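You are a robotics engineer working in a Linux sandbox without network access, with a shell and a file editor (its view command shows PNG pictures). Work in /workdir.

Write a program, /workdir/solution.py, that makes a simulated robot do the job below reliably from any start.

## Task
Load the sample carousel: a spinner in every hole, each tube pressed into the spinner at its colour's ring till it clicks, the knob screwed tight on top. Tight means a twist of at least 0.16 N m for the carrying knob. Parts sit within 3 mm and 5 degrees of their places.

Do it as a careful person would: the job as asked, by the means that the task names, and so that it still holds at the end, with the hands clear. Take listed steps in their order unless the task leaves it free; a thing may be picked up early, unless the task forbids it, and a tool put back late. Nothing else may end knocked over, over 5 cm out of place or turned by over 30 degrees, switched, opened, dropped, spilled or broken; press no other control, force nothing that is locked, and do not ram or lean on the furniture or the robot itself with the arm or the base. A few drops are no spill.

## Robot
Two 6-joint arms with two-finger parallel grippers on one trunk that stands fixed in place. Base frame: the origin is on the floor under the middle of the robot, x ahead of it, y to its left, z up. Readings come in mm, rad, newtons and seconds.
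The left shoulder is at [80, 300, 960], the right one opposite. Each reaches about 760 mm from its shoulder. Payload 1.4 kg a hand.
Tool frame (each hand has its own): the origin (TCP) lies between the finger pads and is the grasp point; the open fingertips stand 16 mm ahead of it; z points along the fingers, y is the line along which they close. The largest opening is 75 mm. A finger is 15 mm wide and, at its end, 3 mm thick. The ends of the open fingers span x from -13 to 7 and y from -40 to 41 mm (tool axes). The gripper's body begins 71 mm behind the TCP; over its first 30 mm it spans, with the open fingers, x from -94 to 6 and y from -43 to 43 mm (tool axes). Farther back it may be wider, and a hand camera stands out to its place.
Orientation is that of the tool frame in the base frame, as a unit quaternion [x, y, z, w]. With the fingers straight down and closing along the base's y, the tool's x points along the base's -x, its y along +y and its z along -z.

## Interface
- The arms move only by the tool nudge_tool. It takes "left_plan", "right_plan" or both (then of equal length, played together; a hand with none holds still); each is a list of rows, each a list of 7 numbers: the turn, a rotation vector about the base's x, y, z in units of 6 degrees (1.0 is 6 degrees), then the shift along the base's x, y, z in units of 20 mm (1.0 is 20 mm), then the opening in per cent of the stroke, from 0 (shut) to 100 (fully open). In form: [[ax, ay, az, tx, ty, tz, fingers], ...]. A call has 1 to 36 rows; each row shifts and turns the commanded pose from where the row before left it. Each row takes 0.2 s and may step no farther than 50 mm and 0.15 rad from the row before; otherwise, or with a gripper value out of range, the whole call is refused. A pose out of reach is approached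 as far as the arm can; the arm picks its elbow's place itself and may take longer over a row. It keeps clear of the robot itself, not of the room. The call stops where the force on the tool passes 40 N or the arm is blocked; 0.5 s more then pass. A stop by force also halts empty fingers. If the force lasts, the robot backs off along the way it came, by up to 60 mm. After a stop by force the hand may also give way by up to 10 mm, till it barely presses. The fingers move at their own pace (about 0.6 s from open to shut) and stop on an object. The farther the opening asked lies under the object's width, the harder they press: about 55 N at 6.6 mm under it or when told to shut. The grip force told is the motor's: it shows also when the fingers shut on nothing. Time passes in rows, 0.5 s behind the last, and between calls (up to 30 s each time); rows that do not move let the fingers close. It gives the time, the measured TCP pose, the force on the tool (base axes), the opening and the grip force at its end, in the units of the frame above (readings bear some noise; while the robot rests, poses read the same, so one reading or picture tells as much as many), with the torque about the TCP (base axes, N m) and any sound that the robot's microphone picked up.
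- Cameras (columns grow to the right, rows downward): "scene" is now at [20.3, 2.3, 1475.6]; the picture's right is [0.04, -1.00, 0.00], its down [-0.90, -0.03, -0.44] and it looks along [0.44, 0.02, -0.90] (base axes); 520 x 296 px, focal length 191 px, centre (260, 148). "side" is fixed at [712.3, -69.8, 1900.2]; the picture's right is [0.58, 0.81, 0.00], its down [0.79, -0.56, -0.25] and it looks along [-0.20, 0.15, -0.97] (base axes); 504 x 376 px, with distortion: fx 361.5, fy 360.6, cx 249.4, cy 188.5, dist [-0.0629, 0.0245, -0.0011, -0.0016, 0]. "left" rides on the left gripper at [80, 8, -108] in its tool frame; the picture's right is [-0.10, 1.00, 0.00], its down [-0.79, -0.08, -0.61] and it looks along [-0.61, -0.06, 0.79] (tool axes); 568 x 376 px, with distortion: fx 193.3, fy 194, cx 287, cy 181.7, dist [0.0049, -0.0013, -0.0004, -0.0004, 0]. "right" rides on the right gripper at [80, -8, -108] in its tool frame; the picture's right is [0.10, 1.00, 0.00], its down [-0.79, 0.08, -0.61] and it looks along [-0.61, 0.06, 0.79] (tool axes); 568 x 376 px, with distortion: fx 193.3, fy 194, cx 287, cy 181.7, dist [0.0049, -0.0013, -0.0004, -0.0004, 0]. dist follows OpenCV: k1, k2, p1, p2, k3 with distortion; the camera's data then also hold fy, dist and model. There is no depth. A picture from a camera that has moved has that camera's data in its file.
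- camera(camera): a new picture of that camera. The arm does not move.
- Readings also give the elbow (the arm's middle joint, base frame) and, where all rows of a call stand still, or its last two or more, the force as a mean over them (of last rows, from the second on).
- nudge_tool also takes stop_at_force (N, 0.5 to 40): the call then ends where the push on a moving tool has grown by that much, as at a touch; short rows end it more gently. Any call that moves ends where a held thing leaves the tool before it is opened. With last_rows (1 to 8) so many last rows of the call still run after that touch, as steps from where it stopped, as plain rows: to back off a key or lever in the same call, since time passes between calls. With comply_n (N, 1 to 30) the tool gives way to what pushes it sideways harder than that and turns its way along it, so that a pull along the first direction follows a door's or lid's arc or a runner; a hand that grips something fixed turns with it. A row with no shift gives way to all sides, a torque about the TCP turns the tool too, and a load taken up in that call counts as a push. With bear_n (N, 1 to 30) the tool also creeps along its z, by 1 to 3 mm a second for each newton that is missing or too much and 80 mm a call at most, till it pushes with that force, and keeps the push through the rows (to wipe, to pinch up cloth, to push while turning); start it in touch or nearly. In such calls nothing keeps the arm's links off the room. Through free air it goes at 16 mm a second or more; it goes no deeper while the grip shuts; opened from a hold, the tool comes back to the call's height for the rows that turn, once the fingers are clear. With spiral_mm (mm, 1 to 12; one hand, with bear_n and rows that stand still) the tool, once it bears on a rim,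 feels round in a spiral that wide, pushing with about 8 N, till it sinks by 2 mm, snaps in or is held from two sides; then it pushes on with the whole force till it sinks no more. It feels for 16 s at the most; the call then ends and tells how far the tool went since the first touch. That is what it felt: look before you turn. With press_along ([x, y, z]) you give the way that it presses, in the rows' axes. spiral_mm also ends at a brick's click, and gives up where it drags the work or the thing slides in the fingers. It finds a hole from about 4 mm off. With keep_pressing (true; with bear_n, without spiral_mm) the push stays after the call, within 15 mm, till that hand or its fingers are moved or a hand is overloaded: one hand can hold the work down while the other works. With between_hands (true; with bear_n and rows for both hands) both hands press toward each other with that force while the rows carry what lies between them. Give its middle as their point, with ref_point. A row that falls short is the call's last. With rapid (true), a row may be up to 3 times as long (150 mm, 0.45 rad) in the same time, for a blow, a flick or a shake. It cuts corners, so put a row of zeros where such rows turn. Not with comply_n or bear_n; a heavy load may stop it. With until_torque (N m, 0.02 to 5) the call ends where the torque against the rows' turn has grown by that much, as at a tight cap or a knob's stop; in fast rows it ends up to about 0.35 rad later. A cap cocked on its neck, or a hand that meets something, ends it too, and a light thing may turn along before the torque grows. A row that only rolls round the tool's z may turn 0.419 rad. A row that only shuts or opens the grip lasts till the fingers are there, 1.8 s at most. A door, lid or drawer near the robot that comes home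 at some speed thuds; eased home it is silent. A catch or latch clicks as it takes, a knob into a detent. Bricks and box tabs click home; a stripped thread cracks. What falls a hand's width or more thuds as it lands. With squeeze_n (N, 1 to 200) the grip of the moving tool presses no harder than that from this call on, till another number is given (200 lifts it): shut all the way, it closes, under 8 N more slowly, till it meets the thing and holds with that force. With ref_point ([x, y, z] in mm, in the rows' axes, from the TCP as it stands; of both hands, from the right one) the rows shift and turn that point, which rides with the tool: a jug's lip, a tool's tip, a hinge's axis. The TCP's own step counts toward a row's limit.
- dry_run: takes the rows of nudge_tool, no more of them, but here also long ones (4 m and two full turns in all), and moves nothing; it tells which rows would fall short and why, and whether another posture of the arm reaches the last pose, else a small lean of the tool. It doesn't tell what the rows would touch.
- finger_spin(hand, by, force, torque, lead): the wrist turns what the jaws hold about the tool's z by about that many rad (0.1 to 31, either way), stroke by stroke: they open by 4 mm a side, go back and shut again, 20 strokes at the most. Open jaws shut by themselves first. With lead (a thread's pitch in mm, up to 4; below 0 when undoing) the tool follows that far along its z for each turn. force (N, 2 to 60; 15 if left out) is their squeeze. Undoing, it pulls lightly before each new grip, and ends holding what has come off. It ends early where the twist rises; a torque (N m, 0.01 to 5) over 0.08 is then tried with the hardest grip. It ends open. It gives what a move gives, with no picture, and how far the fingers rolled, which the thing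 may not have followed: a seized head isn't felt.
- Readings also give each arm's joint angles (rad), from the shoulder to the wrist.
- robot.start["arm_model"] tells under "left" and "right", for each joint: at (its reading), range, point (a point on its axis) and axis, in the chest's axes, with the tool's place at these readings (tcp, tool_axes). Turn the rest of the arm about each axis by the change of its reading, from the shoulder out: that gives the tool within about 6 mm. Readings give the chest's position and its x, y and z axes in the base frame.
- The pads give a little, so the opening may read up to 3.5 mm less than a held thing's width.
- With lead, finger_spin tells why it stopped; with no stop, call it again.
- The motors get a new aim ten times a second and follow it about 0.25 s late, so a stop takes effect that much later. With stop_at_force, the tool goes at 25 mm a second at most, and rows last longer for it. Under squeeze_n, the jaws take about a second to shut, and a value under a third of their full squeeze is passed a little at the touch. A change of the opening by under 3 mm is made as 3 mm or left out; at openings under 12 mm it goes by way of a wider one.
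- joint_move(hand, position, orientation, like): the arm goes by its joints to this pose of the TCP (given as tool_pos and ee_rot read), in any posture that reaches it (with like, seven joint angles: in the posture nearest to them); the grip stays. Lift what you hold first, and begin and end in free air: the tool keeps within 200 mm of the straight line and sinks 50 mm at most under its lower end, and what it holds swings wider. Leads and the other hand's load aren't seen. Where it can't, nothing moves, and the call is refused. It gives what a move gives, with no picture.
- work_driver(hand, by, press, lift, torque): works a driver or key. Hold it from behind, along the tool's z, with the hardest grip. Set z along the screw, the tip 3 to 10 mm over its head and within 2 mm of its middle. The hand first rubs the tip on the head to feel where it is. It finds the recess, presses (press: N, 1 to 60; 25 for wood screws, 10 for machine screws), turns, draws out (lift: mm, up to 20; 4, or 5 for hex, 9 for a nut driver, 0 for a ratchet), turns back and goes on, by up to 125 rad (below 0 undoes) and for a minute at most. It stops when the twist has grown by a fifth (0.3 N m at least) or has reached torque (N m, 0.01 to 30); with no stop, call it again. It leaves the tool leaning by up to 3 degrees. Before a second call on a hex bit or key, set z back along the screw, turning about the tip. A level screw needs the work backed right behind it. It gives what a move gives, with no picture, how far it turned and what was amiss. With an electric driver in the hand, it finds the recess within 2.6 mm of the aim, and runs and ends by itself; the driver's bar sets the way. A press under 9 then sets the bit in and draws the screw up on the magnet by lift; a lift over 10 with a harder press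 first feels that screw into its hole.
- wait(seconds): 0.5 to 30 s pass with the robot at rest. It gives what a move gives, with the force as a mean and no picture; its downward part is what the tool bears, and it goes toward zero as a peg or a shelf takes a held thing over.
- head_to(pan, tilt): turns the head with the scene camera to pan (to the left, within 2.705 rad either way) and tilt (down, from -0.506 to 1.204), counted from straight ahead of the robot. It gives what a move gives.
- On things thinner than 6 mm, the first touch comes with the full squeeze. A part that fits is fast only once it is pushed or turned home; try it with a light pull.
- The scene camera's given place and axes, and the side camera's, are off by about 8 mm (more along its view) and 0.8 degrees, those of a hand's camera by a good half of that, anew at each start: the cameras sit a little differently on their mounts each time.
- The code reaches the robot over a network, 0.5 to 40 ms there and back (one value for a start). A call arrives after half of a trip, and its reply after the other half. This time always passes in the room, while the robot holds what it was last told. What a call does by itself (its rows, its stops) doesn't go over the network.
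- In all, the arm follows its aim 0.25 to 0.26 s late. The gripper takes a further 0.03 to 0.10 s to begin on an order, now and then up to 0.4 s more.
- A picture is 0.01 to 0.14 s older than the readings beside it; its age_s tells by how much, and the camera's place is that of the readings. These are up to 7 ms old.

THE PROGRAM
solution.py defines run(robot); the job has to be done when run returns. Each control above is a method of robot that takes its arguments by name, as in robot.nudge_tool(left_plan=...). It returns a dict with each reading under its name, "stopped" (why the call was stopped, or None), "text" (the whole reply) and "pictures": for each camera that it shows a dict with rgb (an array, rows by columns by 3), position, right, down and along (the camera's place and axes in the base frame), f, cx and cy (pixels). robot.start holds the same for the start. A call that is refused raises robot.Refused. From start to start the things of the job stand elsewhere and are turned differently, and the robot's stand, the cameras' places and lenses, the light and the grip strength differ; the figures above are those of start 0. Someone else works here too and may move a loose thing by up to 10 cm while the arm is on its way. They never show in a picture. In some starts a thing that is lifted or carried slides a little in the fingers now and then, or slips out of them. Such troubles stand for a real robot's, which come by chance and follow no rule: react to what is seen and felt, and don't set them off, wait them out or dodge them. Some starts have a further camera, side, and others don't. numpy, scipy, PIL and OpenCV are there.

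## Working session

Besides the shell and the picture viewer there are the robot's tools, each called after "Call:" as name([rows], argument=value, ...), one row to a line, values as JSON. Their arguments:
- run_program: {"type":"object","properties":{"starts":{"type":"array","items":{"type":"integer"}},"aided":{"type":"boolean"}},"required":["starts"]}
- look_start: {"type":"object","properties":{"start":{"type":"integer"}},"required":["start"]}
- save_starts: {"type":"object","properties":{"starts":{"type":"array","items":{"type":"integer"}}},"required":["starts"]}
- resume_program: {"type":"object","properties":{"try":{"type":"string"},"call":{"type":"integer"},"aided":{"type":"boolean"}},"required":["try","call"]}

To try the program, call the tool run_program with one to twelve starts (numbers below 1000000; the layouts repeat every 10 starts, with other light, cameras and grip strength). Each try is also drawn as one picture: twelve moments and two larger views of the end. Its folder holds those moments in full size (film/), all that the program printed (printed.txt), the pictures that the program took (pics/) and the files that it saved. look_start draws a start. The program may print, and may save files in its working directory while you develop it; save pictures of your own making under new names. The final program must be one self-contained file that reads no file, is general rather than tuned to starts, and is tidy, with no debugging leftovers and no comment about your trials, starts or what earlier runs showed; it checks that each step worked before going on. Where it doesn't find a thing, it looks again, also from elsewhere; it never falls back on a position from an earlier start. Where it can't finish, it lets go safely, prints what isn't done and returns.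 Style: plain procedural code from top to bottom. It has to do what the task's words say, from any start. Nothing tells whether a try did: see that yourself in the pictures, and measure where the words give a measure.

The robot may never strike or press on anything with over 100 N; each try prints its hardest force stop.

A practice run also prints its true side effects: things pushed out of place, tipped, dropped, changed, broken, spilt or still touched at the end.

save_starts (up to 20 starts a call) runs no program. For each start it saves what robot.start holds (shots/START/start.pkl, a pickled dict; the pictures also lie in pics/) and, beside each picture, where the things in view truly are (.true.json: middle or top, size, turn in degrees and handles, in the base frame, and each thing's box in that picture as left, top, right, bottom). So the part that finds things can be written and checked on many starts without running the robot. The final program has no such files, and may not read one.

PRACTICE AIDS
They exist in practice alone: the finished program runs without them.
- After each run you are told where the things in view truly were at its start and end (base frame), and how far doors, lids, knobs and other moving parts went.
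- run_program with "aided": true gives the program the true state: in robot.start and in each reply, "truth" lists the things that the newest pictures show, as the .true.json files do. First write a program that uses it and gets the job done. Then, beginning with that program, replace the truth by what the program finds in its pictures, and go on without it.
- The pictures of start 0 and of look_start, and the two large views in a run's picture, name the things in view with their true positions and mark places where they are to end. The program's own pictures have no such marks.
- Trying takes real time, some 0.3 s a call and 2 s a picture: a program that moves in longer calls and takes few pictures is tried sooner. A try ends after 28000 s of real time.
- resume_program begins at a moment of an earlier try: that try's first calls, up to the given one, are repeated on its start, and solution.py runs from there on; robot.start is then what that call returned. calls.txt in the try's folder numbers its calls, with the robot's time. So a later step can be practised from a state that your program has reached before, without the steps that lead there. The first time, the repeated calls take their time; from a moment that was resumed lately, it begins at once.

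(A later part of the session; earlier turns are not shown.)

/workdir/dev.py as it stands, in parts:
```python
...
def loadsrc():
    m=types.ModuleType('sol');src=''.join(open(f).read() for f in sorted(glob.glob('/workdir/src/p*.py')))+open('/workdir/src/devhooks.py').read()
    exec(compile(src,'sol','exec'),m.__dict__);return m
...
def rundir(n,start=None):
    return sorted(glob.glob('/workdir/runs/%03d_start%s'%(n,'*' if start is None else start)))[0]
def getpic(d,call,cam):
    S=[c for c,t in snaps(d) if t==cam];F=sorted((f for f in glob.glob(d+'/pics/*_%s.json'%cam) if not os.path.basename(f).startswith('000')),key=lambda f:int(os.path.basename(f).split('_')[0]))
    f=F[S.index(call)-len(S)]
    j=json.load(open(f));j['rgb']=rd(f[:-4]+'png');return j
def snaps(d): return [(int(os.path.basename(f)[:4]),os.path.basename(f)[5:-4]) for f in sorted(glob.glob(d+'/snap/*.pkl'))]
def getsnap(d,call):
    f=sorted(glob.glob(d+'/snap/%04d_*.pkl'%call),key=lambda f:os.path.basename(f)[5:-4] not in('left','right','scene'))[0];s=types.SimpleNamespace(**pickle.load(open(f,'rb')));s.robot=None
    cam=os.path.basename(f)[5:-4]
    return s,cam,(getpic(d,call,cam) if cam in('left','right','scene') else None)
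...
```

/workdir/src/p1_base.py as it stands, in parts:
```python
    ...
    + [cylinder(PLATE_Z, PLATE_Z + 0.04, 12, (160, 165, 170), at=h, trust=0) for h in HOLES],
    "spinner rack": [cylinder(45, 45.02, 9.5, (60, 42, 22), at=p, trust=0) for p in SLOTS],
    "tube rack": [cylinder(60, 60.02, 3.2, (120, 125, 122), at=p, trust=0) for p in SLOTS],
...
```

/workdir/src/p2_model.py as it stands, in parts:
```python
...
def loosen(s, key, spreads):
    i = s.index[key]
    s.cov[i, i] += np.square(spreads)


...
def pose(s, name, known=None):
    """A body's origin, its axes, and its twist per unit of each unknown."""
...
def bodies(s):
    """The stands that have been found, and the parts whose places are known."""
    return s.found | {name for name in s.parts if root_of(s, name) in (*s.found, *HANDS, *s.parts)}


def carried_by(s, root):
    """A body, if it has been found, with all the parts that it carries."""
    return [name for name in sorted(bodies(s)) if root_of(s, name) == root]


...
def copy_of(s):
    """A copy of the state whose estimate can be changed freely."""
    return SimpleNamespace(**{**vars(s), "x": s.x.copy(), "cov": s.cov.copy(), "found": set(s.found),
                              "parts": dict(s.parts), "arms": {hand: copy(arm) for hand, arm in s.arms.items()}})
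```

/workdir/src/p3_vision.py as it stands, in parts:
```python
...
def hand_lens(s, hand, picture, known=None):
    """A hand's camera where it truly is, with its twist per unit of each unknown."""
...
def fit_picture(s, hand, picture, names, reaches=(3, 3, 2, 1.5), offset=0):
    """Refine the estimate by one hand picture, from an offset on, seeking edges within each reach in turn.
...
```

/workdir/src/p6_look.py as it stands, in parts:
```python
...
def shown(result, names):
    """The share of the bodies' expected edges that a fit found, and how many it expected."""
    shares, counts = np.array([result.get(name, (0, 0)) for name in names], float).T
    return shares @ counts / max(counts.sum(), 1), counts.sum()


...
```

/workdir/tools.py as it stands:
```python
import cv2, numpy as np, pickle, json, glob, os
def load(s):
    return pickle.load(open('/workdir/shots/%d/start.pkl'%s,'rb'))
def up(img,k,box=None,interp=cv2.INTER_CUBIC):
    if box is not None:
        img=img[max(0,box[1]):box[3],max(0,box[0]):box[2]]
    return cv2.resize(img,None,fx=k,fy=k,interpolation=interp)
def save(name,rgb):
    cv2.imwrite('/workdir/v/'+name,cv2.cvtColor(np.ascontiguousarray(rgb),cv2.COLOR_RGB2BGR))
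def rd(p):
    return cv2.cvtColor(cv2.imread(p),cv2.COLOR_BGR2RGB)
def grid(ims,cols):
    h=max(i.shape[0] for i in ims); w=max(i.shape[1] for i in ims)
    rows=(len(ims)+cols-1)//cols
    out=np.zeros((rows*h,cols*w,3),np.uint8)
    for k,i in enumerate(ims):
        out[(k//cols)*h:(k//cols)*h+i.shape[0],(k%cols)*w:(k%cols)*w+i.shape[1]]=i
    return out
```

```bash
cd /workdir && awk -F'[][ ]' '$2>=838 && $2<=858' runs/025_start66/log.txt | grep -E "^\[" | cut -c1-330 | head -30; cat t17.py | head -30; python t17.py 25,66,842 25,66,849 25,66,851 25,52,360 25,52,361 25,52,362 2>&1 | tail -8 | cut -c1-200
```

```text
[838 2546s] follow left n 3 move [ -2.72   3.03  -5.71   4.22 -13.48 -11.65] miss [-0.09 -0.51  1.13 -1.01  0.08  0.13] mm [1.06 0.79 0.27]
[838 2546s] piece [-0.04, 0.0, 0.1] F [-6.3, 1.8, -2.0] open 34.80 short [-1.06 -0.79 -0.27] [ 0.09  0.51 -1.13  1.01 -0.08 -0.13]
[841 2553s] follow left n 3 move [  0.03   3.54 -11.11   7.64  -0.01  -0.01] miss [-0.03 -0.62  1.2  -1.16 -0.1   0.01] mm [ 1.23 -0.51  1.56]
[842 2554s] look left blackT:1.00/56 blueT:0.48/33 carousel:0.79/116 greenT:0.98/50 knob:0.81/85 orangeT:0.79/47 purpleT:0.90/21 redT:0.49/39 S2:0.62/53 S4:0.70/66 S5:0.50/22 S7:0.70/77 S8:0.64/25 tube rack:0.50/46 whiteT:0.95/21 yellowT:0.95/61 ROOTS carousel:0.77/775 tube rack:0.50/46 
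[843 2555s] look right blackT:0.79/39 blueT:0.81/32 carousel:0.85/249 greenT:1.00/28 knob:0.66/38 orangeT:0.87/39 purpleT:0.97/38 redT:0.71/35 S1:0.90/61 S2:0.75/52 S3:0.74/38 S4:0.83/63 S5:0.67/30 S6:0.90/62 S7:0.75/16 S8:0.44/16 Srack:0.45/58 whiteT:0.96/26 yellowT:0.88/17 ROOTS Srack:0.45/58 carousel:0.83/879 
[843 2555s] SEATED knob [ 0.81 85.    0.66 38.  ] [0.08 0.   0.57 0.05 0.35]
[843 2555s] TIGHTEN right 78.00 114.00
[846 2563s] follow left n 32 move [ -22.57 -101.3    99.41   12.66   13.91    9.11] miss [-0.29 -0.11 -0.06  0.46 -0.27 -0.17] mm [-1.77  0.3  -0.17]
[848 2567s] follow right n 17 move [ -2.18  46.21 -57.13   4.18 -40.7  -10.21] miss [ 0.   -0.72  0.52 -0.23  0.31  0.13] mm [ 0.08 -0.43  4.47]
[849 2568s] look right blackT:0.04/73 blueT:0.36/14 carousel:0.07/40 greenT:0.36/42 knob:0.15/100 orangeT:0.08/122 purpleT:0.31/102 redT:0.08/38 S1:0.21/14 S2:0.09/67 S3:0.14/21 S5:0.36/11 S7:0.33/45 whiteT:1.00/19 yellowT:0.00/13 ROOTS carousel:0.19/721 MISSING {'carousel'}
[849 2568s] SETBACK tighten_knob () the carousel is not where it was 
[850 2571s] recognise right carousel [  0.4  625.2   49.16   2.98] shares [0.14 0.11 0.1 ] of 733.00
[850 2572s] recognise right carousel [  0.4  625.2   49.16   2.67] shares [0.12 0.12 0.12] of 726.00
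[850 2573s] recognise right carousel [  0.15 669.2  173.16   1.88] shares [0.16 0.11 0.14] of 819.00
[851 2577s] recognise left carousel [  0.81 621.2   17.16   2.78] shares [0.77 0.77 0.77] of 572.00
[851 2577s] TIGHTEN left 78.00 114.00
[853 2584s] follow right n 33 move [ -17.82 -106.28   95.51   35.98   64.5    24.18] miss [ 0.17  0.   -0.17  0.11  0.3   0.29] mm [-0.05 -0.06  0.82]
[855 2591s] follow left n 34 move [ 38.86 105.46 -91.53 -33.31  66.65  31.59] miss [ 0.16 -0.44  0.37 -1.01 -0.19 -0.31] mm [ 0.31 -2.77  4.01]
[856 2592s] look left blackT:0.31/64 blueT:0.82/44 carousel:0.59/17 knob:0.78/96 orangeT:0.60/60 purpleT:0.85/46 redT:0.81/36 S5:0.67/72 S6:0.64/22 S8:0.50/34 whiteT:0.89/19 yellowT:0.76/46 ROOTS carousel:0.68/556 
[857 2593s] look left blackT:0.28/64 blueT:0.79/43 carousel:0.50/18 knob:0.75/96 orangeT:0.58/60 purpleT:0.85/46 redT:0.81/36 S5:0.73/70 S6:0.68/22 S8:0.56/34 whiteT:0.89/19 yellowT:0.72/46 ROOTS carousel:0.67/554 
[858 2595s] follow left n 4 move [-0.27 -0.86  8.38 -6.76  0.25  0.9 ] miss [ 0.04 -0.35 -0.02 -0.23  0.04 -0.1 ] mm [ 0.15 -0.63  4.25]
from dev import *
M=loadsrc()
def view(run,start,call,k=2):
    s,cam,pic=getsnap(rundir(run,start),call)
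    r=M.fit_picture(s,cam,pic,sorted(M.bodies(s)))
    return overlay(pic['rgb'],s.shown,k=k,text='%d/%d call %d'%(run,start,call))
if __name__=='__main__':
    a=[tuple(map(int,x.split(','))) for x in sys.argv[1:]]
    ims=[view(*x) for x in a]
    if len(ims)%2: ims.append(ims[0]*0)
    save('t17.png',np.vstack([np.hstack(ims[i:i+2]) for i in range(0,len(ims),2)]))
         ~~~~^^^^
  File "/workdir/t17.py", line 4, in view
    s,cam,pic=getsnap(rundir(run,start),call)
              ~~~~~~~^^^^^^^^^^^^^^^^^^^^^^^^
  File "/workdir/dev.py", line 37, in getsnap
    f=sorted(glob.glob(d+'/snap/%04d_*.pkl'%call),key=lambda f:os.path.basename(f)[5:-4] not in('left','right','scene'))[0];s=types.SimpleNamespace(**pickle.load(open(f,'rb')));s.robot=None
      ~~~~~~~~~~~~~~~~~~~~~~~~~~~~~~~~~~~~~~~~~~~~~~~~~~~~~~~~~~~~~~~~~~~~~~~~~~~~~~~~~~~~~~~~~~~~~~~~~~~~~~~~~~~~~~~~~~^^^
IndexError: list index out of range
```

```bash
cd /workdir && tail -4 runs/025_start52/log.txt | cut -c1-260; python t17.py 25,66,849 25,66,856 25,52,361 25,52,362 2>&1 | tail -8 | cut -c1-200
```

```text
[360 1134s] follow right n 4 move [-0.   -3.23 -0.79  3.9  -0.    0.  ] miss [ 0.12 -0.09  0.34 -0.35  0.    0.11] mm [-1.12  1.18 -0.27]
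[361 1136s] look left blackT:0.93/30 blueT:1.00/30 carousel:0.52/84 greenT:0.96/27 orangeT:0.97/30 purpleT:1.00/29 redT:0.90/30 S2:0.59/49 S4:0.68/19 S5:0.91/54 S6:0.42/24 S8:0.66/62 tube rack:0.36/11 whiteT:1.00/19 yellowT:1.00/30 ROOTS tube rack:0.94/217 car
[362 1137s] look right carousel:0.52/71 S4:0.58/235 S5:0.56/34 S6:0.40/81 whiteT:1.00/19 ROOTS carousel:0.55/440 
[362 1137s] SEATED white tube [ 1. 19.  1. 19.] [ 0.06 -0.07  2.33  0.19  0.25]
```

View /workdir/v/t17.png

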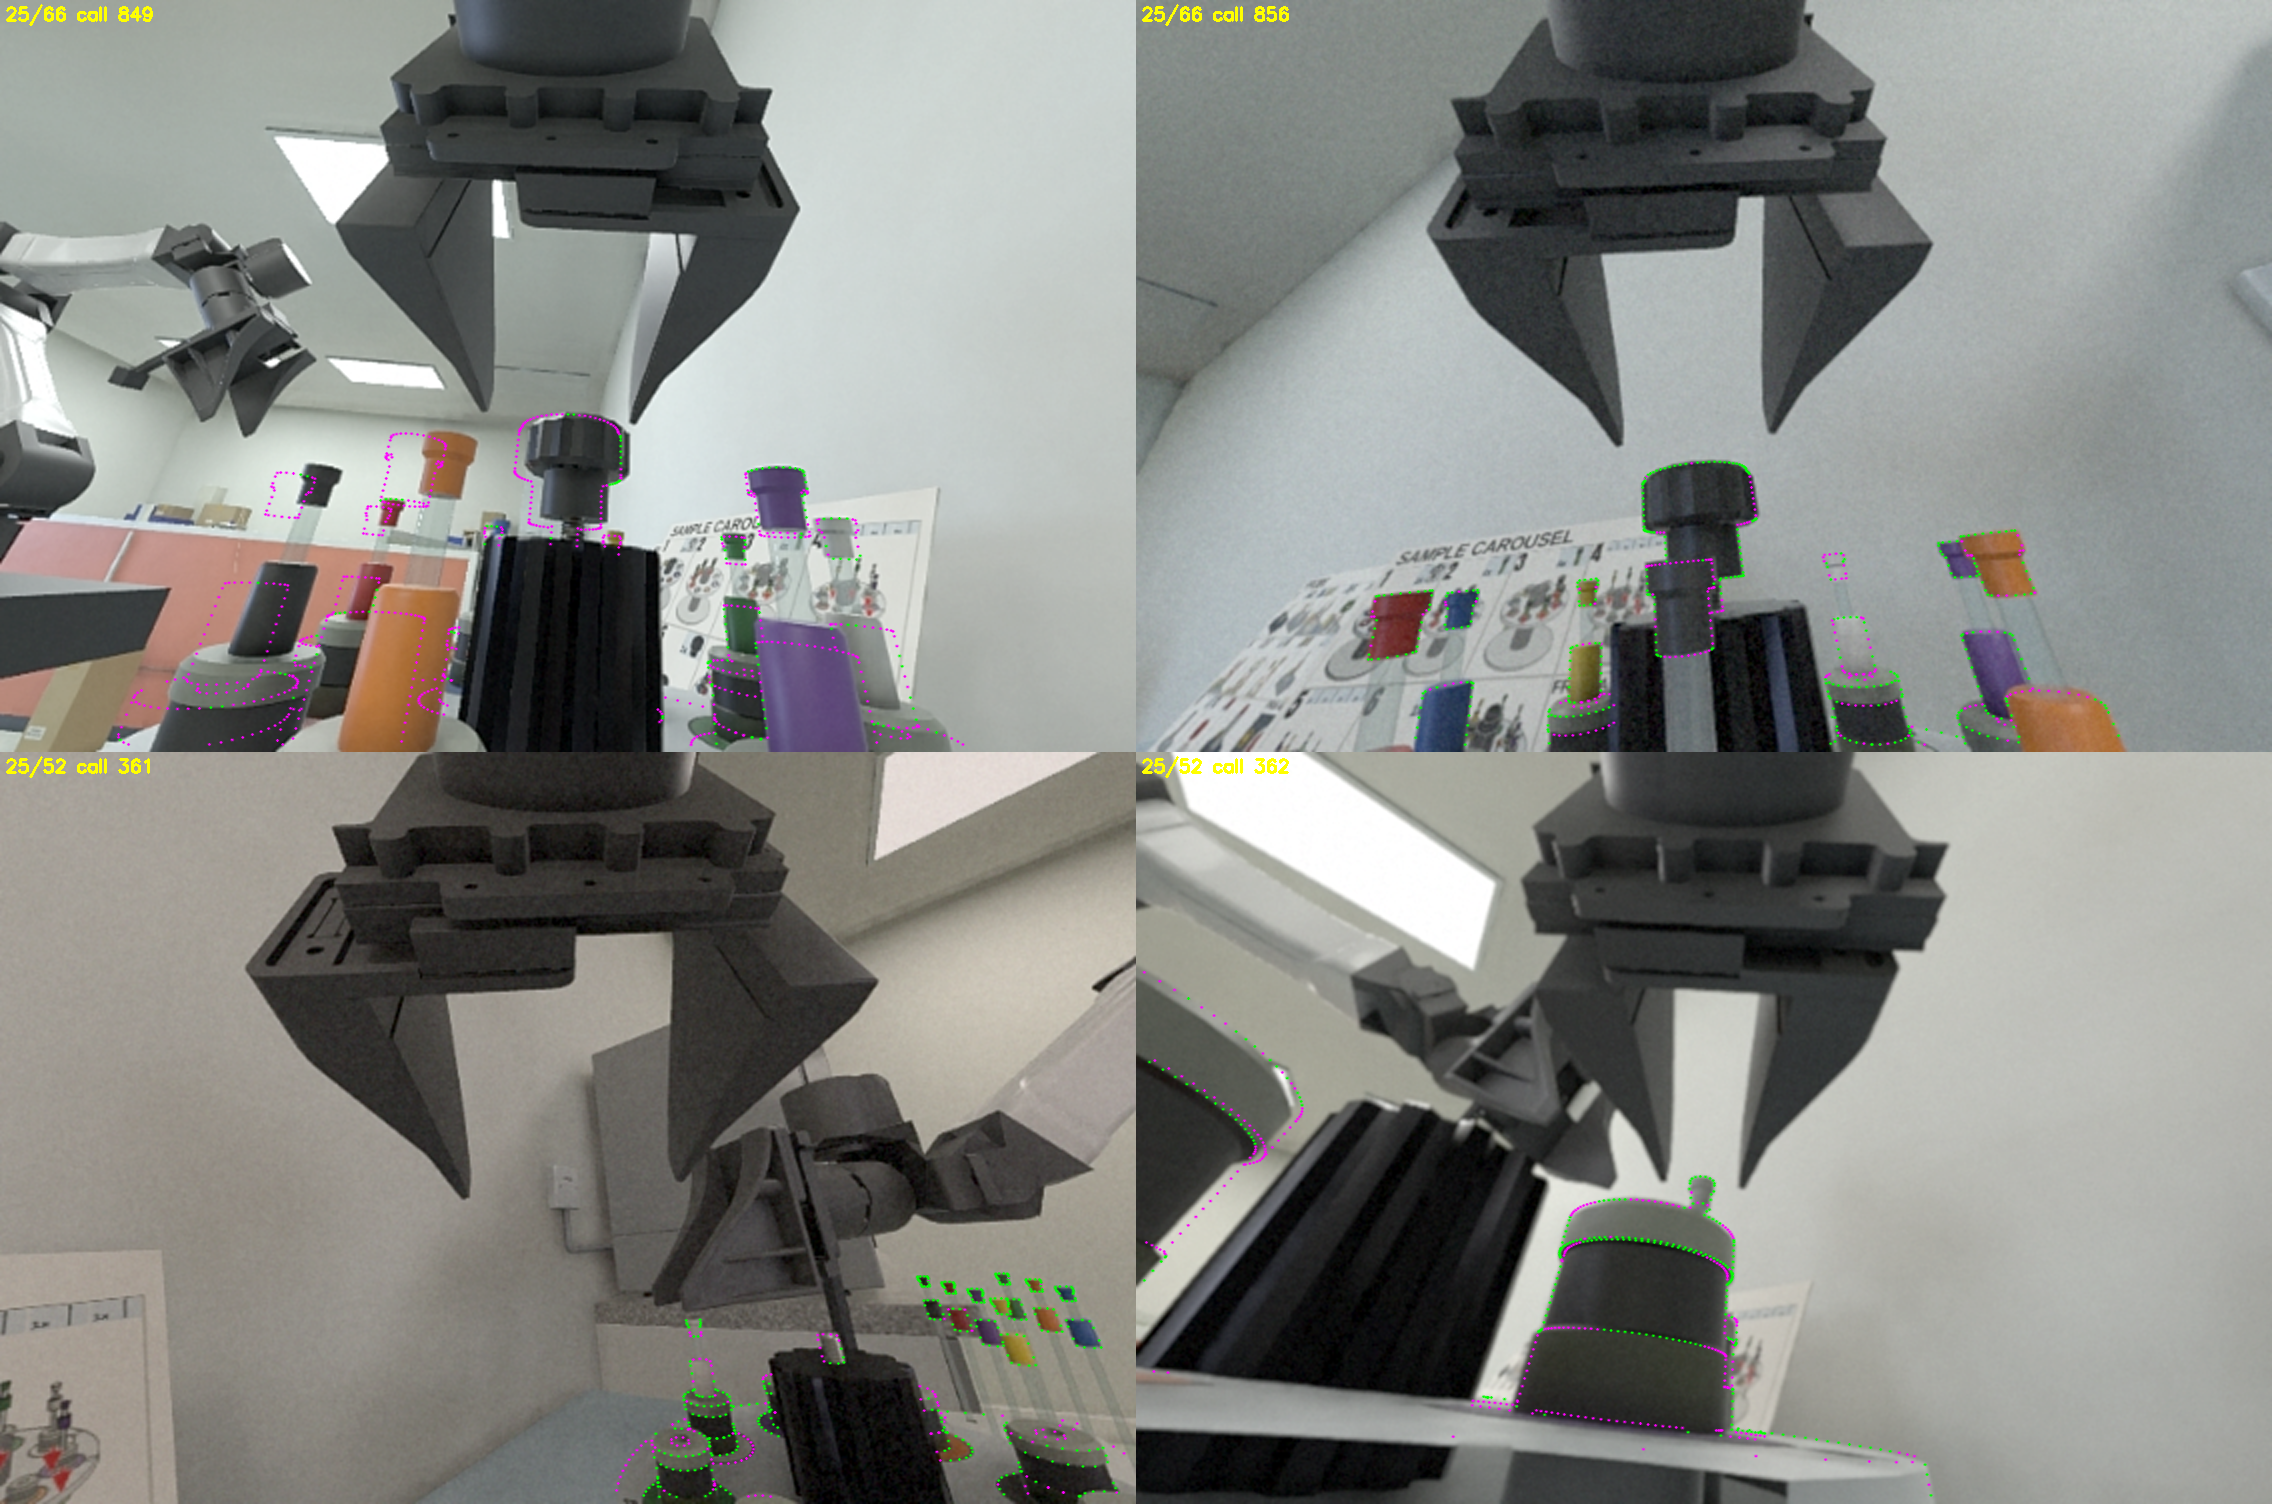

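```bash
cd /workdir && grep -h -o "MISSING.*" runs/025_*/log.txt | sort | uniq -c; cat > t42.py <<'EOF'
from dev import *
import re
M=loadsrc()
rng=np.random.default_rng(0)
for d in sorted(glob.glob('runs/025_*/')):
    if not os.path.exists(d+'log.txt'): continue
    for l in open(d+'log.txt'):
        if ' look ' not in l: continue
        call=int(l[1:].split()[0])
        roots=re.findall(r'(carousel|Srack|tube rack|knob):([\d.]+)/(\d+)',l.split('ROOTS')[1])
        low=[r for r in roots if float(r[1])<0.42 and int(r[2])>(45 if 'MISSING' in l else 250)]
        if not low: continue
        root=low[0][0].replace('Srack','spinner rack')
        s,cam,pic=getsnap(d,call);names=sorted(M.bodies(s));mine=M.carried_by(s,root)
        out=[]
        t=M.copy_of(s);out.append(M.shown(M.fit_picture(t,cam,pic,names),mine))
        t=M.copy_of(s);out.append(M.shown(M.fit_picture(t,cam,pic,names,(8,6,4,3,2,1.5)),mine))
        lens=M.hand_lens(s,cam,pic)
        tw=lens.twist-M.pose(s,root)[2];J=tw[3:]+np.cross(tw[:3].T,lens.at).T
        C=J@s.cov@J.T;G=s.cov@J.T@np.linalg.inv(C);w,v=np.linalg.eigh(C)
        for k in range(3):
            for sg in (-2,2):
                t=M.copy_of(s);out.append(M.shown(M.fit_picture(t,cam,pic,names,(6,4,3,2,1.5),G@v[:,k]*np.sqrt(w[k])*sg),mine))
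        print(d[9:],call,cam,root,'sd',np.sqrt(w),' '.join('%.2f'%o[0] for o in out),'n',out[0][1],flush=True)
EOF
timeout 560 python t42.py | head -60
```

```text
      3 MISSING {'carousel'}
      5 MISSING {'spinner rack'}
      7 MISSING {'tube rack'}
start50/ 541 right tube rack sd [0.58 0.61 1.04] 0.37 0.42 0.49 0.49 0.42 0.38 0.49 0.46 n 281.0
start50/ 543 right tube rack sd [0.32 0.37 0.55] 0.41 0.41 0.40 0.40 0.40 0.41 0.41 0.41 n 308.0
start50/ 545 right tube rack sd [0.28 0.34 0.4 ] 0.41 0.42 0.42 0.41 0.42 0.41 0.41 0.41 n 314.0
start50/ 879 left tube rack sd [0.67 0.82 1.05] 0.24 0.25 0.25 0.25 0.24 0.25 0.24 0.25 n 55.0
start51/ 260 left tube rack sd [0.71 0.86 0.92] 0.18 0.18 0.18 0.18 0.18 0.18 0.18 0.18 n 137.0
start51/ 336 right carousel sd [0.7  0.76 0.81] 0.15 0.14 0.14 0.14 0.14 0.14 0.14 0.14 n 167.0
start53/ 608 left spinner rack sd [0.54 0.66 0.91] 0.24 0.24 0.24 0.24 0.24 0.24 0.24 0.24 n 46.0
start53/ 709 left tube rack sd [0.64 0.74 0.82] 0.19 0.18 0.19 0.18 0.19 0.19 0.19 0.19 n 89.0
start53/ 779 left tube rack sd [0.67 0.78 1.04] 0.23 0.23 0.24 0.23 0.23 0.24 0.23 0.24 n 88.0
start53/ 781 left tube rack sd [0.5  0.64 0.92] 0.19 0.19 0.19 0.20 0.19 0.19 0.19 0.19 n 94.0
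start56/ 1091 left carousel sd [0.75 1.   1.26] 0.22 0.25 0.12 0.25 0.22 0.19 0.14 0.18 n 1468.0
start56/ 1110 right carousel sd [0.8  1.09 1.3 ] 0.40 0.45 0.20 0.42 0.25 0.42 0.35 0.43 n 1093.0
start57/ 365 right spinner rack sd [0.42 0.58 1.07] 0.14 0.12 0.12 0.14 0.14 0.12 0.12 0.12 n 56.0
start57/ 367 right spinner rack sd [0.3  0.41 0.76] 0.11 0.09 0.09 0.09 0.11 0.09 0.11 0.09 n 56.0
start59/ 107 left spinner rack sd [0.57 0.61 1.04] 0.24 0.22 0.22 0.28 0.26 0.21 0.22 0.24 n 54.0
start59/ 699 left tube rack sd [0.38 0.57 0.73] 0.20 0.20 0.21 0.20 0.20 0.20 0.18 0.20 n 56.0
start61/ 378 right tube rack sd [0.65 0.72 0.78] 0.18 0.19 0.19 0.19 0.19 0.19 0.18 0.19 n 253.0
start61/ 747 right spinner rack sd [0.5  0.78 1.09] 0.08 0.20 0.20 0.20 0.22 0.20 0.08 0.14 n 49.0
start61/ 1043 left carousel sd [0.76 0.98 1.24] 0.37 0.52 0.40 0.50 0.48 0.49 0.50 0.40 n 1140.0
start66/ 849 right carousel sd [0.66 0.86 1.26] 0.19 0.17 0.16 0.15 0.09 0.15 0.15 0.10 n 721.0
```

```bash
cd /workdir && cat > t43.py <<'EOF'
from dev import *
M=loadsrc()
d=rundir(25,66)
for c in (843,849,856):
    s,cam,pic=getsnap(d,c);print(c,cam,s.x[s.index['carousel']]/[1,1,M.DEG], s.arms['right'].q/M.DEG)
for run,st,c in ((25,66,849),(25,56,1091),(25,56,1110),(25,61,1043)):
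    s,cam,pic=getsnap(rundir(run,st),c);names=M.carried_by(s,'carousel')
    M.loosen(s,'carousel',[4,4,.06]);i=s.index['carousel']
    res=[]
    for dx,dy,da in [(0,0,0)]+[(a*5,b*5,0) for a in(-1,0,1) for b in(-1,0,1) if a or b]+[(0,0,.08),(0,0,-.08)]:
        t=M.copy_of(s);off=np.zeros(len(s.x));off[i]=dx,dy,da
        r=M.shown(M.fit_picture(t,cam,pic,names,(6,4,3,2,1.5),off),names)
        res.append((round(r[0],2),(dx,dy,da),((t.x-s.x)[i]/[1,1,M.DEG]).round(1).tolist()))
    print(st,c,res[0],sorted(res,reverse=True)[:3])
EOF
python t43.py; for n in 50 51 53 57 59 61; do echo == $n; awk -F'[][ ]' '$2>=40' runs/025_start$n/log.txt | grep -E "MISSING|recognise|overview" | sed -E 's/look (left|right) .*ROOTS/look \1/' | cut -c1-170; done
```

```text
843 right [629.19  13.16 159.82] [ 20.    20.8   84.28  20.23  65.78 -14.21]
849 right [629.2   13.16 159.82] [ 17.82  66.18  27.67  24.18  25.5  -24.18]
856 left [628.92  13.53 159.81] [  0.29 -40.11 123.01  60.28  90.41   0.29]
66 849 (np.float64(0.3), (0, 0, 0), [9.6, 0.9, -1.1]) [(np.float64(0.6), (5, 5, 0), [8.3, 1.0, -0.3]), (np.float64(0.45), (0, 0, 0.08), [9.8, 1.1, -0.0]), (np.float64(0.41), (0, 5, 0), [9.2, 1.3, -0.9])]
56 1091 (np.float64(0.22), (0, 0, 0), [-1.1, -0.8, 0.3]) [(np.float64(0.48), (0, 0, -0.08), [-5.2, -1.5, -5.2]), (np.float64(0.35), (-5, 0, 0), [-6.0, -0.7, -2.7]), (np.float64(0.31), (0, 5, 0), [-1.8, -2.0, -4.2])]
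56 1110 (np.float64(0.46), (0, 0, 0), [-4.2, -1.6, -2.5]) [(np.float64(0.49), (0, 0, -0.08), [-3.3, -1.8, -3.6]), (np.float64(0.48), (-5, 0, 0), [-3.3, -1.9, -3.4]), (np.float64(0.46), (0, 0, 0), [-4.2, -1.6, -2.5])]
61 1043 (np.float64(0.49), (0, 0, 0), [-3.1, -0.2, -2.1]) [(np.float64(0.54), (0, 5, 0), [-2.8, -0.3, -2.1]), (np.float64(0.54), (-5, 5, 0), [-3.0, -0.2, -2.2]), (np.float64(0.54), (-5, 0, 0), [-3.0, -0.3, -2.2])]
== 50
[879 2661s] look left carousel:0.72/728 tube rack:0.24/55 MISSING {'tube rack'}
[882 2665s] recognise left tube rack [   0.22  554.41 -333.17    2.25] shares [0.1 0.1 0.1] of 30.00
[882 2666s] recognise left tube rack [   0.19  302.41 -281.17    1.47] shares [0.14 0.14 0.14] of 50.00
[882 2666s] recognise left tube rack [   0.18  306.41 -205.17    1.68] shares [0.05 0.05 0.05] of 39.00
[887 2679s] overview tube rack [   0.79  436.14 -234.07    1.83    0.61  496.14  253.93    1.83]
[889 2684s] recognise right tube rack [   0.79  444.14 -222.07    1.88] shares [0.85 0.85 0.85] of 106.00
[891 2689s] recognise right tube rack [   0.8   443.94 -223.31    1.88] shares [0.69 0.69 0.69] of 104.00
== 51
[260 770s] look left carousel:0.81/711 tube rack:0.18/137 MISSING {'tube rack'}
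[285 851s] recognise left tube rack [   0.32  487.67 -241.69    1.68] shares [0.54 0.56 0.55] of 126.00
[336 1009s] look right Srack:0.16/43 carousel:0.15/167 tube rack:0.98/46 knob:1.00/23 MISSING {'carousel'}
[348 1028s] recognise right carousel [  0.28 572.24 116.94   4.29] shares [0.09 0.08 0.08] of 255.00
[348 1028s] recognise right carousel [  0.27 656.24  48.94   1.41] shares [0.15 0.13 0.13] of 155.00
[348 1029s] recognise right carousel [   0.22  476.24 -115.06    0.31] shares [0.17 0.27 0.25] of 22.00
== 53
[608 1940s] look left Srack:0.24/46 carousel:0.78/786 tube rack:0.06/18 MISSING {'spinner rack'}
[622 1989s] recognise left spinner rack [  0.7  463.1  318.35   0.89] shares [0.49 0.49 0.49] of 45.00
[622 1990s] recognise left spinner rack [  0.57 451.1  302.35   0.89] shares [0.26 0.26 0.26] of 42.00
[623 1991s] recognise right spinner rack [  0.49 463.1  322.35   0.99] shares [0.35 0.35 0.35] of 49.00
[628 2003s] overview spinner rack [  0.72 468.58 322.45   0.89]
[630 2008s] recognise left spinner rack [  0.86 464.58 318.45   0.89] shares [0.36 0.36 0.2 ] of 128.00
[632 2012s] recognise left spinner rack [  0.78 464.58 318.45   0.89] shares [0.7 0.7 0.7] of 117.00
[634 2018s] recognise left spinner rack [  0.87 460.63 321.62   0.89] shares [0.56 0.56 0.56] of 121.00
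[709 2248s] look left carousel:0.80/1063 tube rack:0.19/89 MISSING {'tube rack'}
[719 2275s] recognise left tube rack [   0.36  486.98 -197.18    1.26] shares [0.22 0.22 0.22] of 73.00
[719 2275s] recognise left tube rack [   0.3   502.98 -133.18    2.2 ] shares [0.06 0.07 0.08] of 105.00
[719 2275s] recognise left tube rack [   0.1   642.98 -109.18    2.25] shares [0.05 0.05 0.04] of 58.00
[720 2278s] recognise right tube rack [   0.58  490.98 -193.18    1.47] shares [0.93 0.93 0.93] of 102.00
[779 2456s] look left carousel:0.81/1058 tube rack:0.23/88 MISSING {'tube rack'}
[781 2460s] look left carousel:0.75/1118 tube rack:0.19/94 MISSING {'tube rack'}
[787 2480s] recognise left tube rack [   0.45  495.58 -176.77    1.47] shares [0.44 0.44 0.44] of 90.00
[787 2481s] recognise left tube rack [   0.19  519.58 -280.77    2.2 ] shares [0.01 0.04 0.04] of 73.00
[787 2481s] recognise left tube rack [   0.1   587.58 -324.77    0.1 ] shares [0.22 0.22 0.25] of 67.00
[788 2483s] recognise right tube rack [   0.59  495.58 -192.77    1.47] shares [0.94 0.94 0.94] of 72.00
== 57
[365 1142s] look right Srack:0.14/56 tube rack:0.91/407 carousel:0.74/382 MISSING {'spinner rack'}
[367 1146s] look right Srack:0.11/56 tube rack:0.90/407 carousel:0.74/392 MISSING {'spinner rack'}
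[408 1290s] overview spinner rack [  0.76 479.61 308.52   1.41]
[410 1295s] recognise left spinner rack [  0.8  475.61 308.52   1.47] shares [0.57 0.57 0.57] of 120.00
[412 1300s] recognise left spinner rack [  0.8  472.55 306.79   1.47] shares [0.46 0.45 0.46] of 85.00
[414 1307s] recognise left spinner rack [  0.79 476.55 306.79   1.47] shares [0.68 0.69 0.69] of 114.00
== 59
[40 152s] recognise left tube rack [  0.75 459.35 173.73   1.99] shares [0.93 0.93 0.93] of 114.00
[44 174s] recognise left spinner rack [   0.52 -170.15  859.34    2.36] shares [0.18 0.18 0.23] of 624.00
[44 175s] recognise left spinner rack [  0.03 -86.15 991.34   1.88] shares [0.09 0.09 0.11] of 513.00
[46 182s] recognise left spinner rack [   0.49 -170.15  879.34    2.62] shares [0.12 0.1  0.13] of 648.00
[48 189s] recognise left spinner rack [   0.56 -170.15  859.34    2.25] shares [0.18 0.16 0.16] of 690.00
[50 195s] recognise left spinner rack [   0.33 -166.15  879.34    2.83] shares [0.13 0.12 0.12] of 517.00
[52 202s] recognise left spinner rack [   0.54 -162.15  851.34    2.41] shares [0.14 0.16 0.15] of 659.00
[52 203s] recognise left spinner rack [  0.05 -98.15 979.34   2.2 ] shares [0.08 0.09 0.06] of 577.00
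[54 209s] recognise left spinner rack [   0.56 -170.15  863.34    2.36] shares [0.19 0.18 0.18] of 640.00
[56 213s] recognise left spinner rack [   0.57 -170.15  863.34    2.3 ] shares [0.15 0.13 0.16] of 670.00
[59 219s] recognise left spinner rack [   0.57 -170.15  863.34    2.3 ] shares [0.18 0.17 0.19] of 674.00
[61 225s] recognise left spinner rack [   0.33 -166.15  883.34    2.78] shares [0.15 0.15 0.1 ] of 539.00
[63 232s] recognise left spinner rack [   0.52 -166.15  859.34    2.36] shares [0.18 0.2  0.23] of 625.00
[63 233s] recognise left spinner rack [  0.03 -86.15 991.34   1.88] shares [0.09 0.09 0.09] of 539.00
[65 238s] recognise left spinner rack [   0.54 -162.15  851.34    2.41] shares [0.13 0.13 0.19] of 627.00
[65 239s] recognise left spinner rack [   0.06 -122.15  955.34    2.51] shares [0.09 0.09 0.09] of 636.00
[67 246s] recognise left spinner rack [   0.51 -166.15  879.34    2.57] shares [0.15 0.14 0.15] of 654.00
[69 252s] recognise left spinner rack [   0.48 -126.15  855.34    0.68] shares [0.15 0.16 0.16] of 443.00
[69 252s] recognise left spinner rack [   0.45 -170.15  871.34    2.36] shares [0.15 0.15 0.13] of 626.00
[71 259s] recognise left spinner rack [   0.56 -170.15  863.34    2.36] shares [0.18 0.18 0.18] of 681.00
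[73 266s] recognise left spinner rack [  0.84 197.85 647.34   2.09] shares [0.61 0.61 0.6 ] of 649.00
[75 276s] recognise left spinner rack [  0.85 197.36 643.19   2.09] shares [0.69 0.68 0.68] of 620.00
[78 284s] recognise left knob [  0.8  253.85 295.34   0.  ] shares [0.72 0.74 0.74] of 39.00
[80 291s] recognise left knob [  0.82 257.54 289.02   0.  ] shares [0.82 0.82 0.85] of 40.00
[107 369s] look left Srack:0.24/54 carousel:0.76/302 MISSING {'spinner rack'}
[109 375s] recognise left spinner rack [  0.13 356.87 664.03   1.88] shares [0.12 0.11 0.12] of 426.00
[109 375s] recognise left spinner rack [  0.1  224.87 668.03   1.94] shares [0.04 0.04 0.04] of 243.00
[109 376s] recognise left spinner rack [  0.04 308.87 768.03   1.88] shares [0.2 0.2 0.2] of 425.00
[110 379s] recognise right spinner rack [  0.14 144.87 748.03   1.99] shares [0.23 0.22 0.22] of 83.00
[110 380s] recognise right spinner rack [  0.13  44.87 796.03   2.04] shares [0.2  0.22 0.22] of 159.00
[110 380s] recognise right spinner rack [  0.04  44.87 496.03   2.2 ] shares [0.13 0.13 0.13] of 110.00
[116 394s] overview spinner rack [  0.34 217.85 639.34   2.3    0.24 253.85 663.34   0.79]
[120 406s] overview spinner rack [  0.34 217.85 639.34   2.3    0.32 249.85 667.34   1.1 ]
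[124 417s] overview spinner rack [  0.34 217.85 639.34   2.3    0.32 249.85 667.34   1.1 ]
[130 436s] overview spinner rack [  0.34 217.85 639.34   2.3    0.32 249.85 667.34   1.1 ]
[134 449s] recognise left spinner rack [  0.84 197.85 647.34   2.15] shares [0.71 0.72 0.72] of 513.00
[136 458s] recognise left spinner rack [  0.85 198.78 646.71   2.15] shares [0.62 0.62 0.62] of 568.00
[699 2171s] look left tube rack:0.20/56 Srack:0.15/20 carousel:0.74/1078 MISSING {'tube rack'}
== 61
[378 1160s] look right knob:0.78/23 carousel:0.77/270 tube rack:0.18/253 Srack:0.79/39 MISSING {'tube rack'}
[415 1282s] recognise right tube rack [   0.15  590.85 -235.85    2.3 ] shares [0. 0. 0.] of 218.00
[415 1282s] recognise right tube rack [   0.09  626.85 -207.85    0.68] shares [0.01 0.01 0.01] of 250.00
[415 1283s] recognise right tube rack [   0.06  574.85 -399.85    2.83] shares [0.05 0.06 0.06] of 216.00
[421 1300s] overview tube rack [   0.74  470.59 -231.61    1.73    0.63  530.59  264.39    1.73]
[423 1306s] recognise right tube rack [   0.72  478.59 -231.61    1.68] shares [0.76 0.77 0.77] of 319.00
[425 1312s] recognise right tube rack [   0.62  482.33 -235.86    1.68] shares [0.69 0.69 0.69] of 323.00
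[747 2319s] look right carousel:0.67/947 Srack:0.08/49 MISSING {'spinner rack'}
[748 2321s] recognise right spinner rack [  0.66 548.69 281.34   1.73] shares [0.77 0.77 0.77] of 52.00
```

```bash
cd /workdir && grep -E "overview" runs/025_start59/log.txt | head -16 | cut -c1-120; python - <<'EOF'
from dev import *
d=rundir(25,59)
ims=[up(getpic(d,c,'scene')['rgb'],2) for c,t in snaps(d) if t=='scene']
print([c for c,t in snaps(d) if t=='scene'])
save('ov.png',grid(ims[:6],2))
EOF
```

```text
[10 29s] overview carousel [  0.22 453.85 415.34   1.1    0.21 337.85 875.34   5.5 ]
[10 32s] overview spinner rack [  0.4  217.85 643.34   2.3    0.05 397.85  -8.66   2.41]
[10 33s] overview tube rack [  0.62 469.85 195.34   1.99   0.39 521.85 167.34   0.47]
[10 33s] overview knob [  0.81 261.85 311.34   0.     0.4  601.85 803.34   0.  ]
[14 47s] overview carousel [  0.74 369.85 463.34   3.51   0.26 281.85 683.34   5.97]
[14 48s] overview spinner rack [   0.53 -170.15  899.34    2.2     0.4   217.85  643.34    2.3 ]
[14 49s] overview tube rack [  0.62 469.85 195.34   1.99   0.62 469.85 195.34   1.99]
[14 49s] overview knob [  0.81 261.85 311.34   0.     0.81 261.85 311.34   0.  ]
[18 65s] overview carousel [  0.74 369.85 463.34   3.51   0.65 369.85 467.34   3.51]
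[18 66s] overview spinner rack [   0.53 -170.15  899.34    2.2     0.52 -170.15  899.34    2.2 ]
[18 67s] overview tube rack [  0.63 469.85 195.34   1.99   0.62 469.85 195.34   1.99]
[18 67s] overview knob [  0.81 261.85 311.34   0.     0.81 261.85 311.34   0.  ]
[24 89s] overview carousel [  0.74 369.85 463.34   3.51   0.65 369.85 467.34   3.51]
[24 90s] overview spinner rack [   0.53 -170.15  899.34    2.2     0.52 -170.15  899.34    2.2 ]
[24 91s] overview tube rack [  0.63 469.85 195.34   1.99   0.62 469.85 195.34   1.99]
[24 91s] overview knob [  0.81 261.85 311.34   0.     0.81 261.85 311.34   0.  ]
[10, 14, 18, 24, 116, 120, 124, 130]
```

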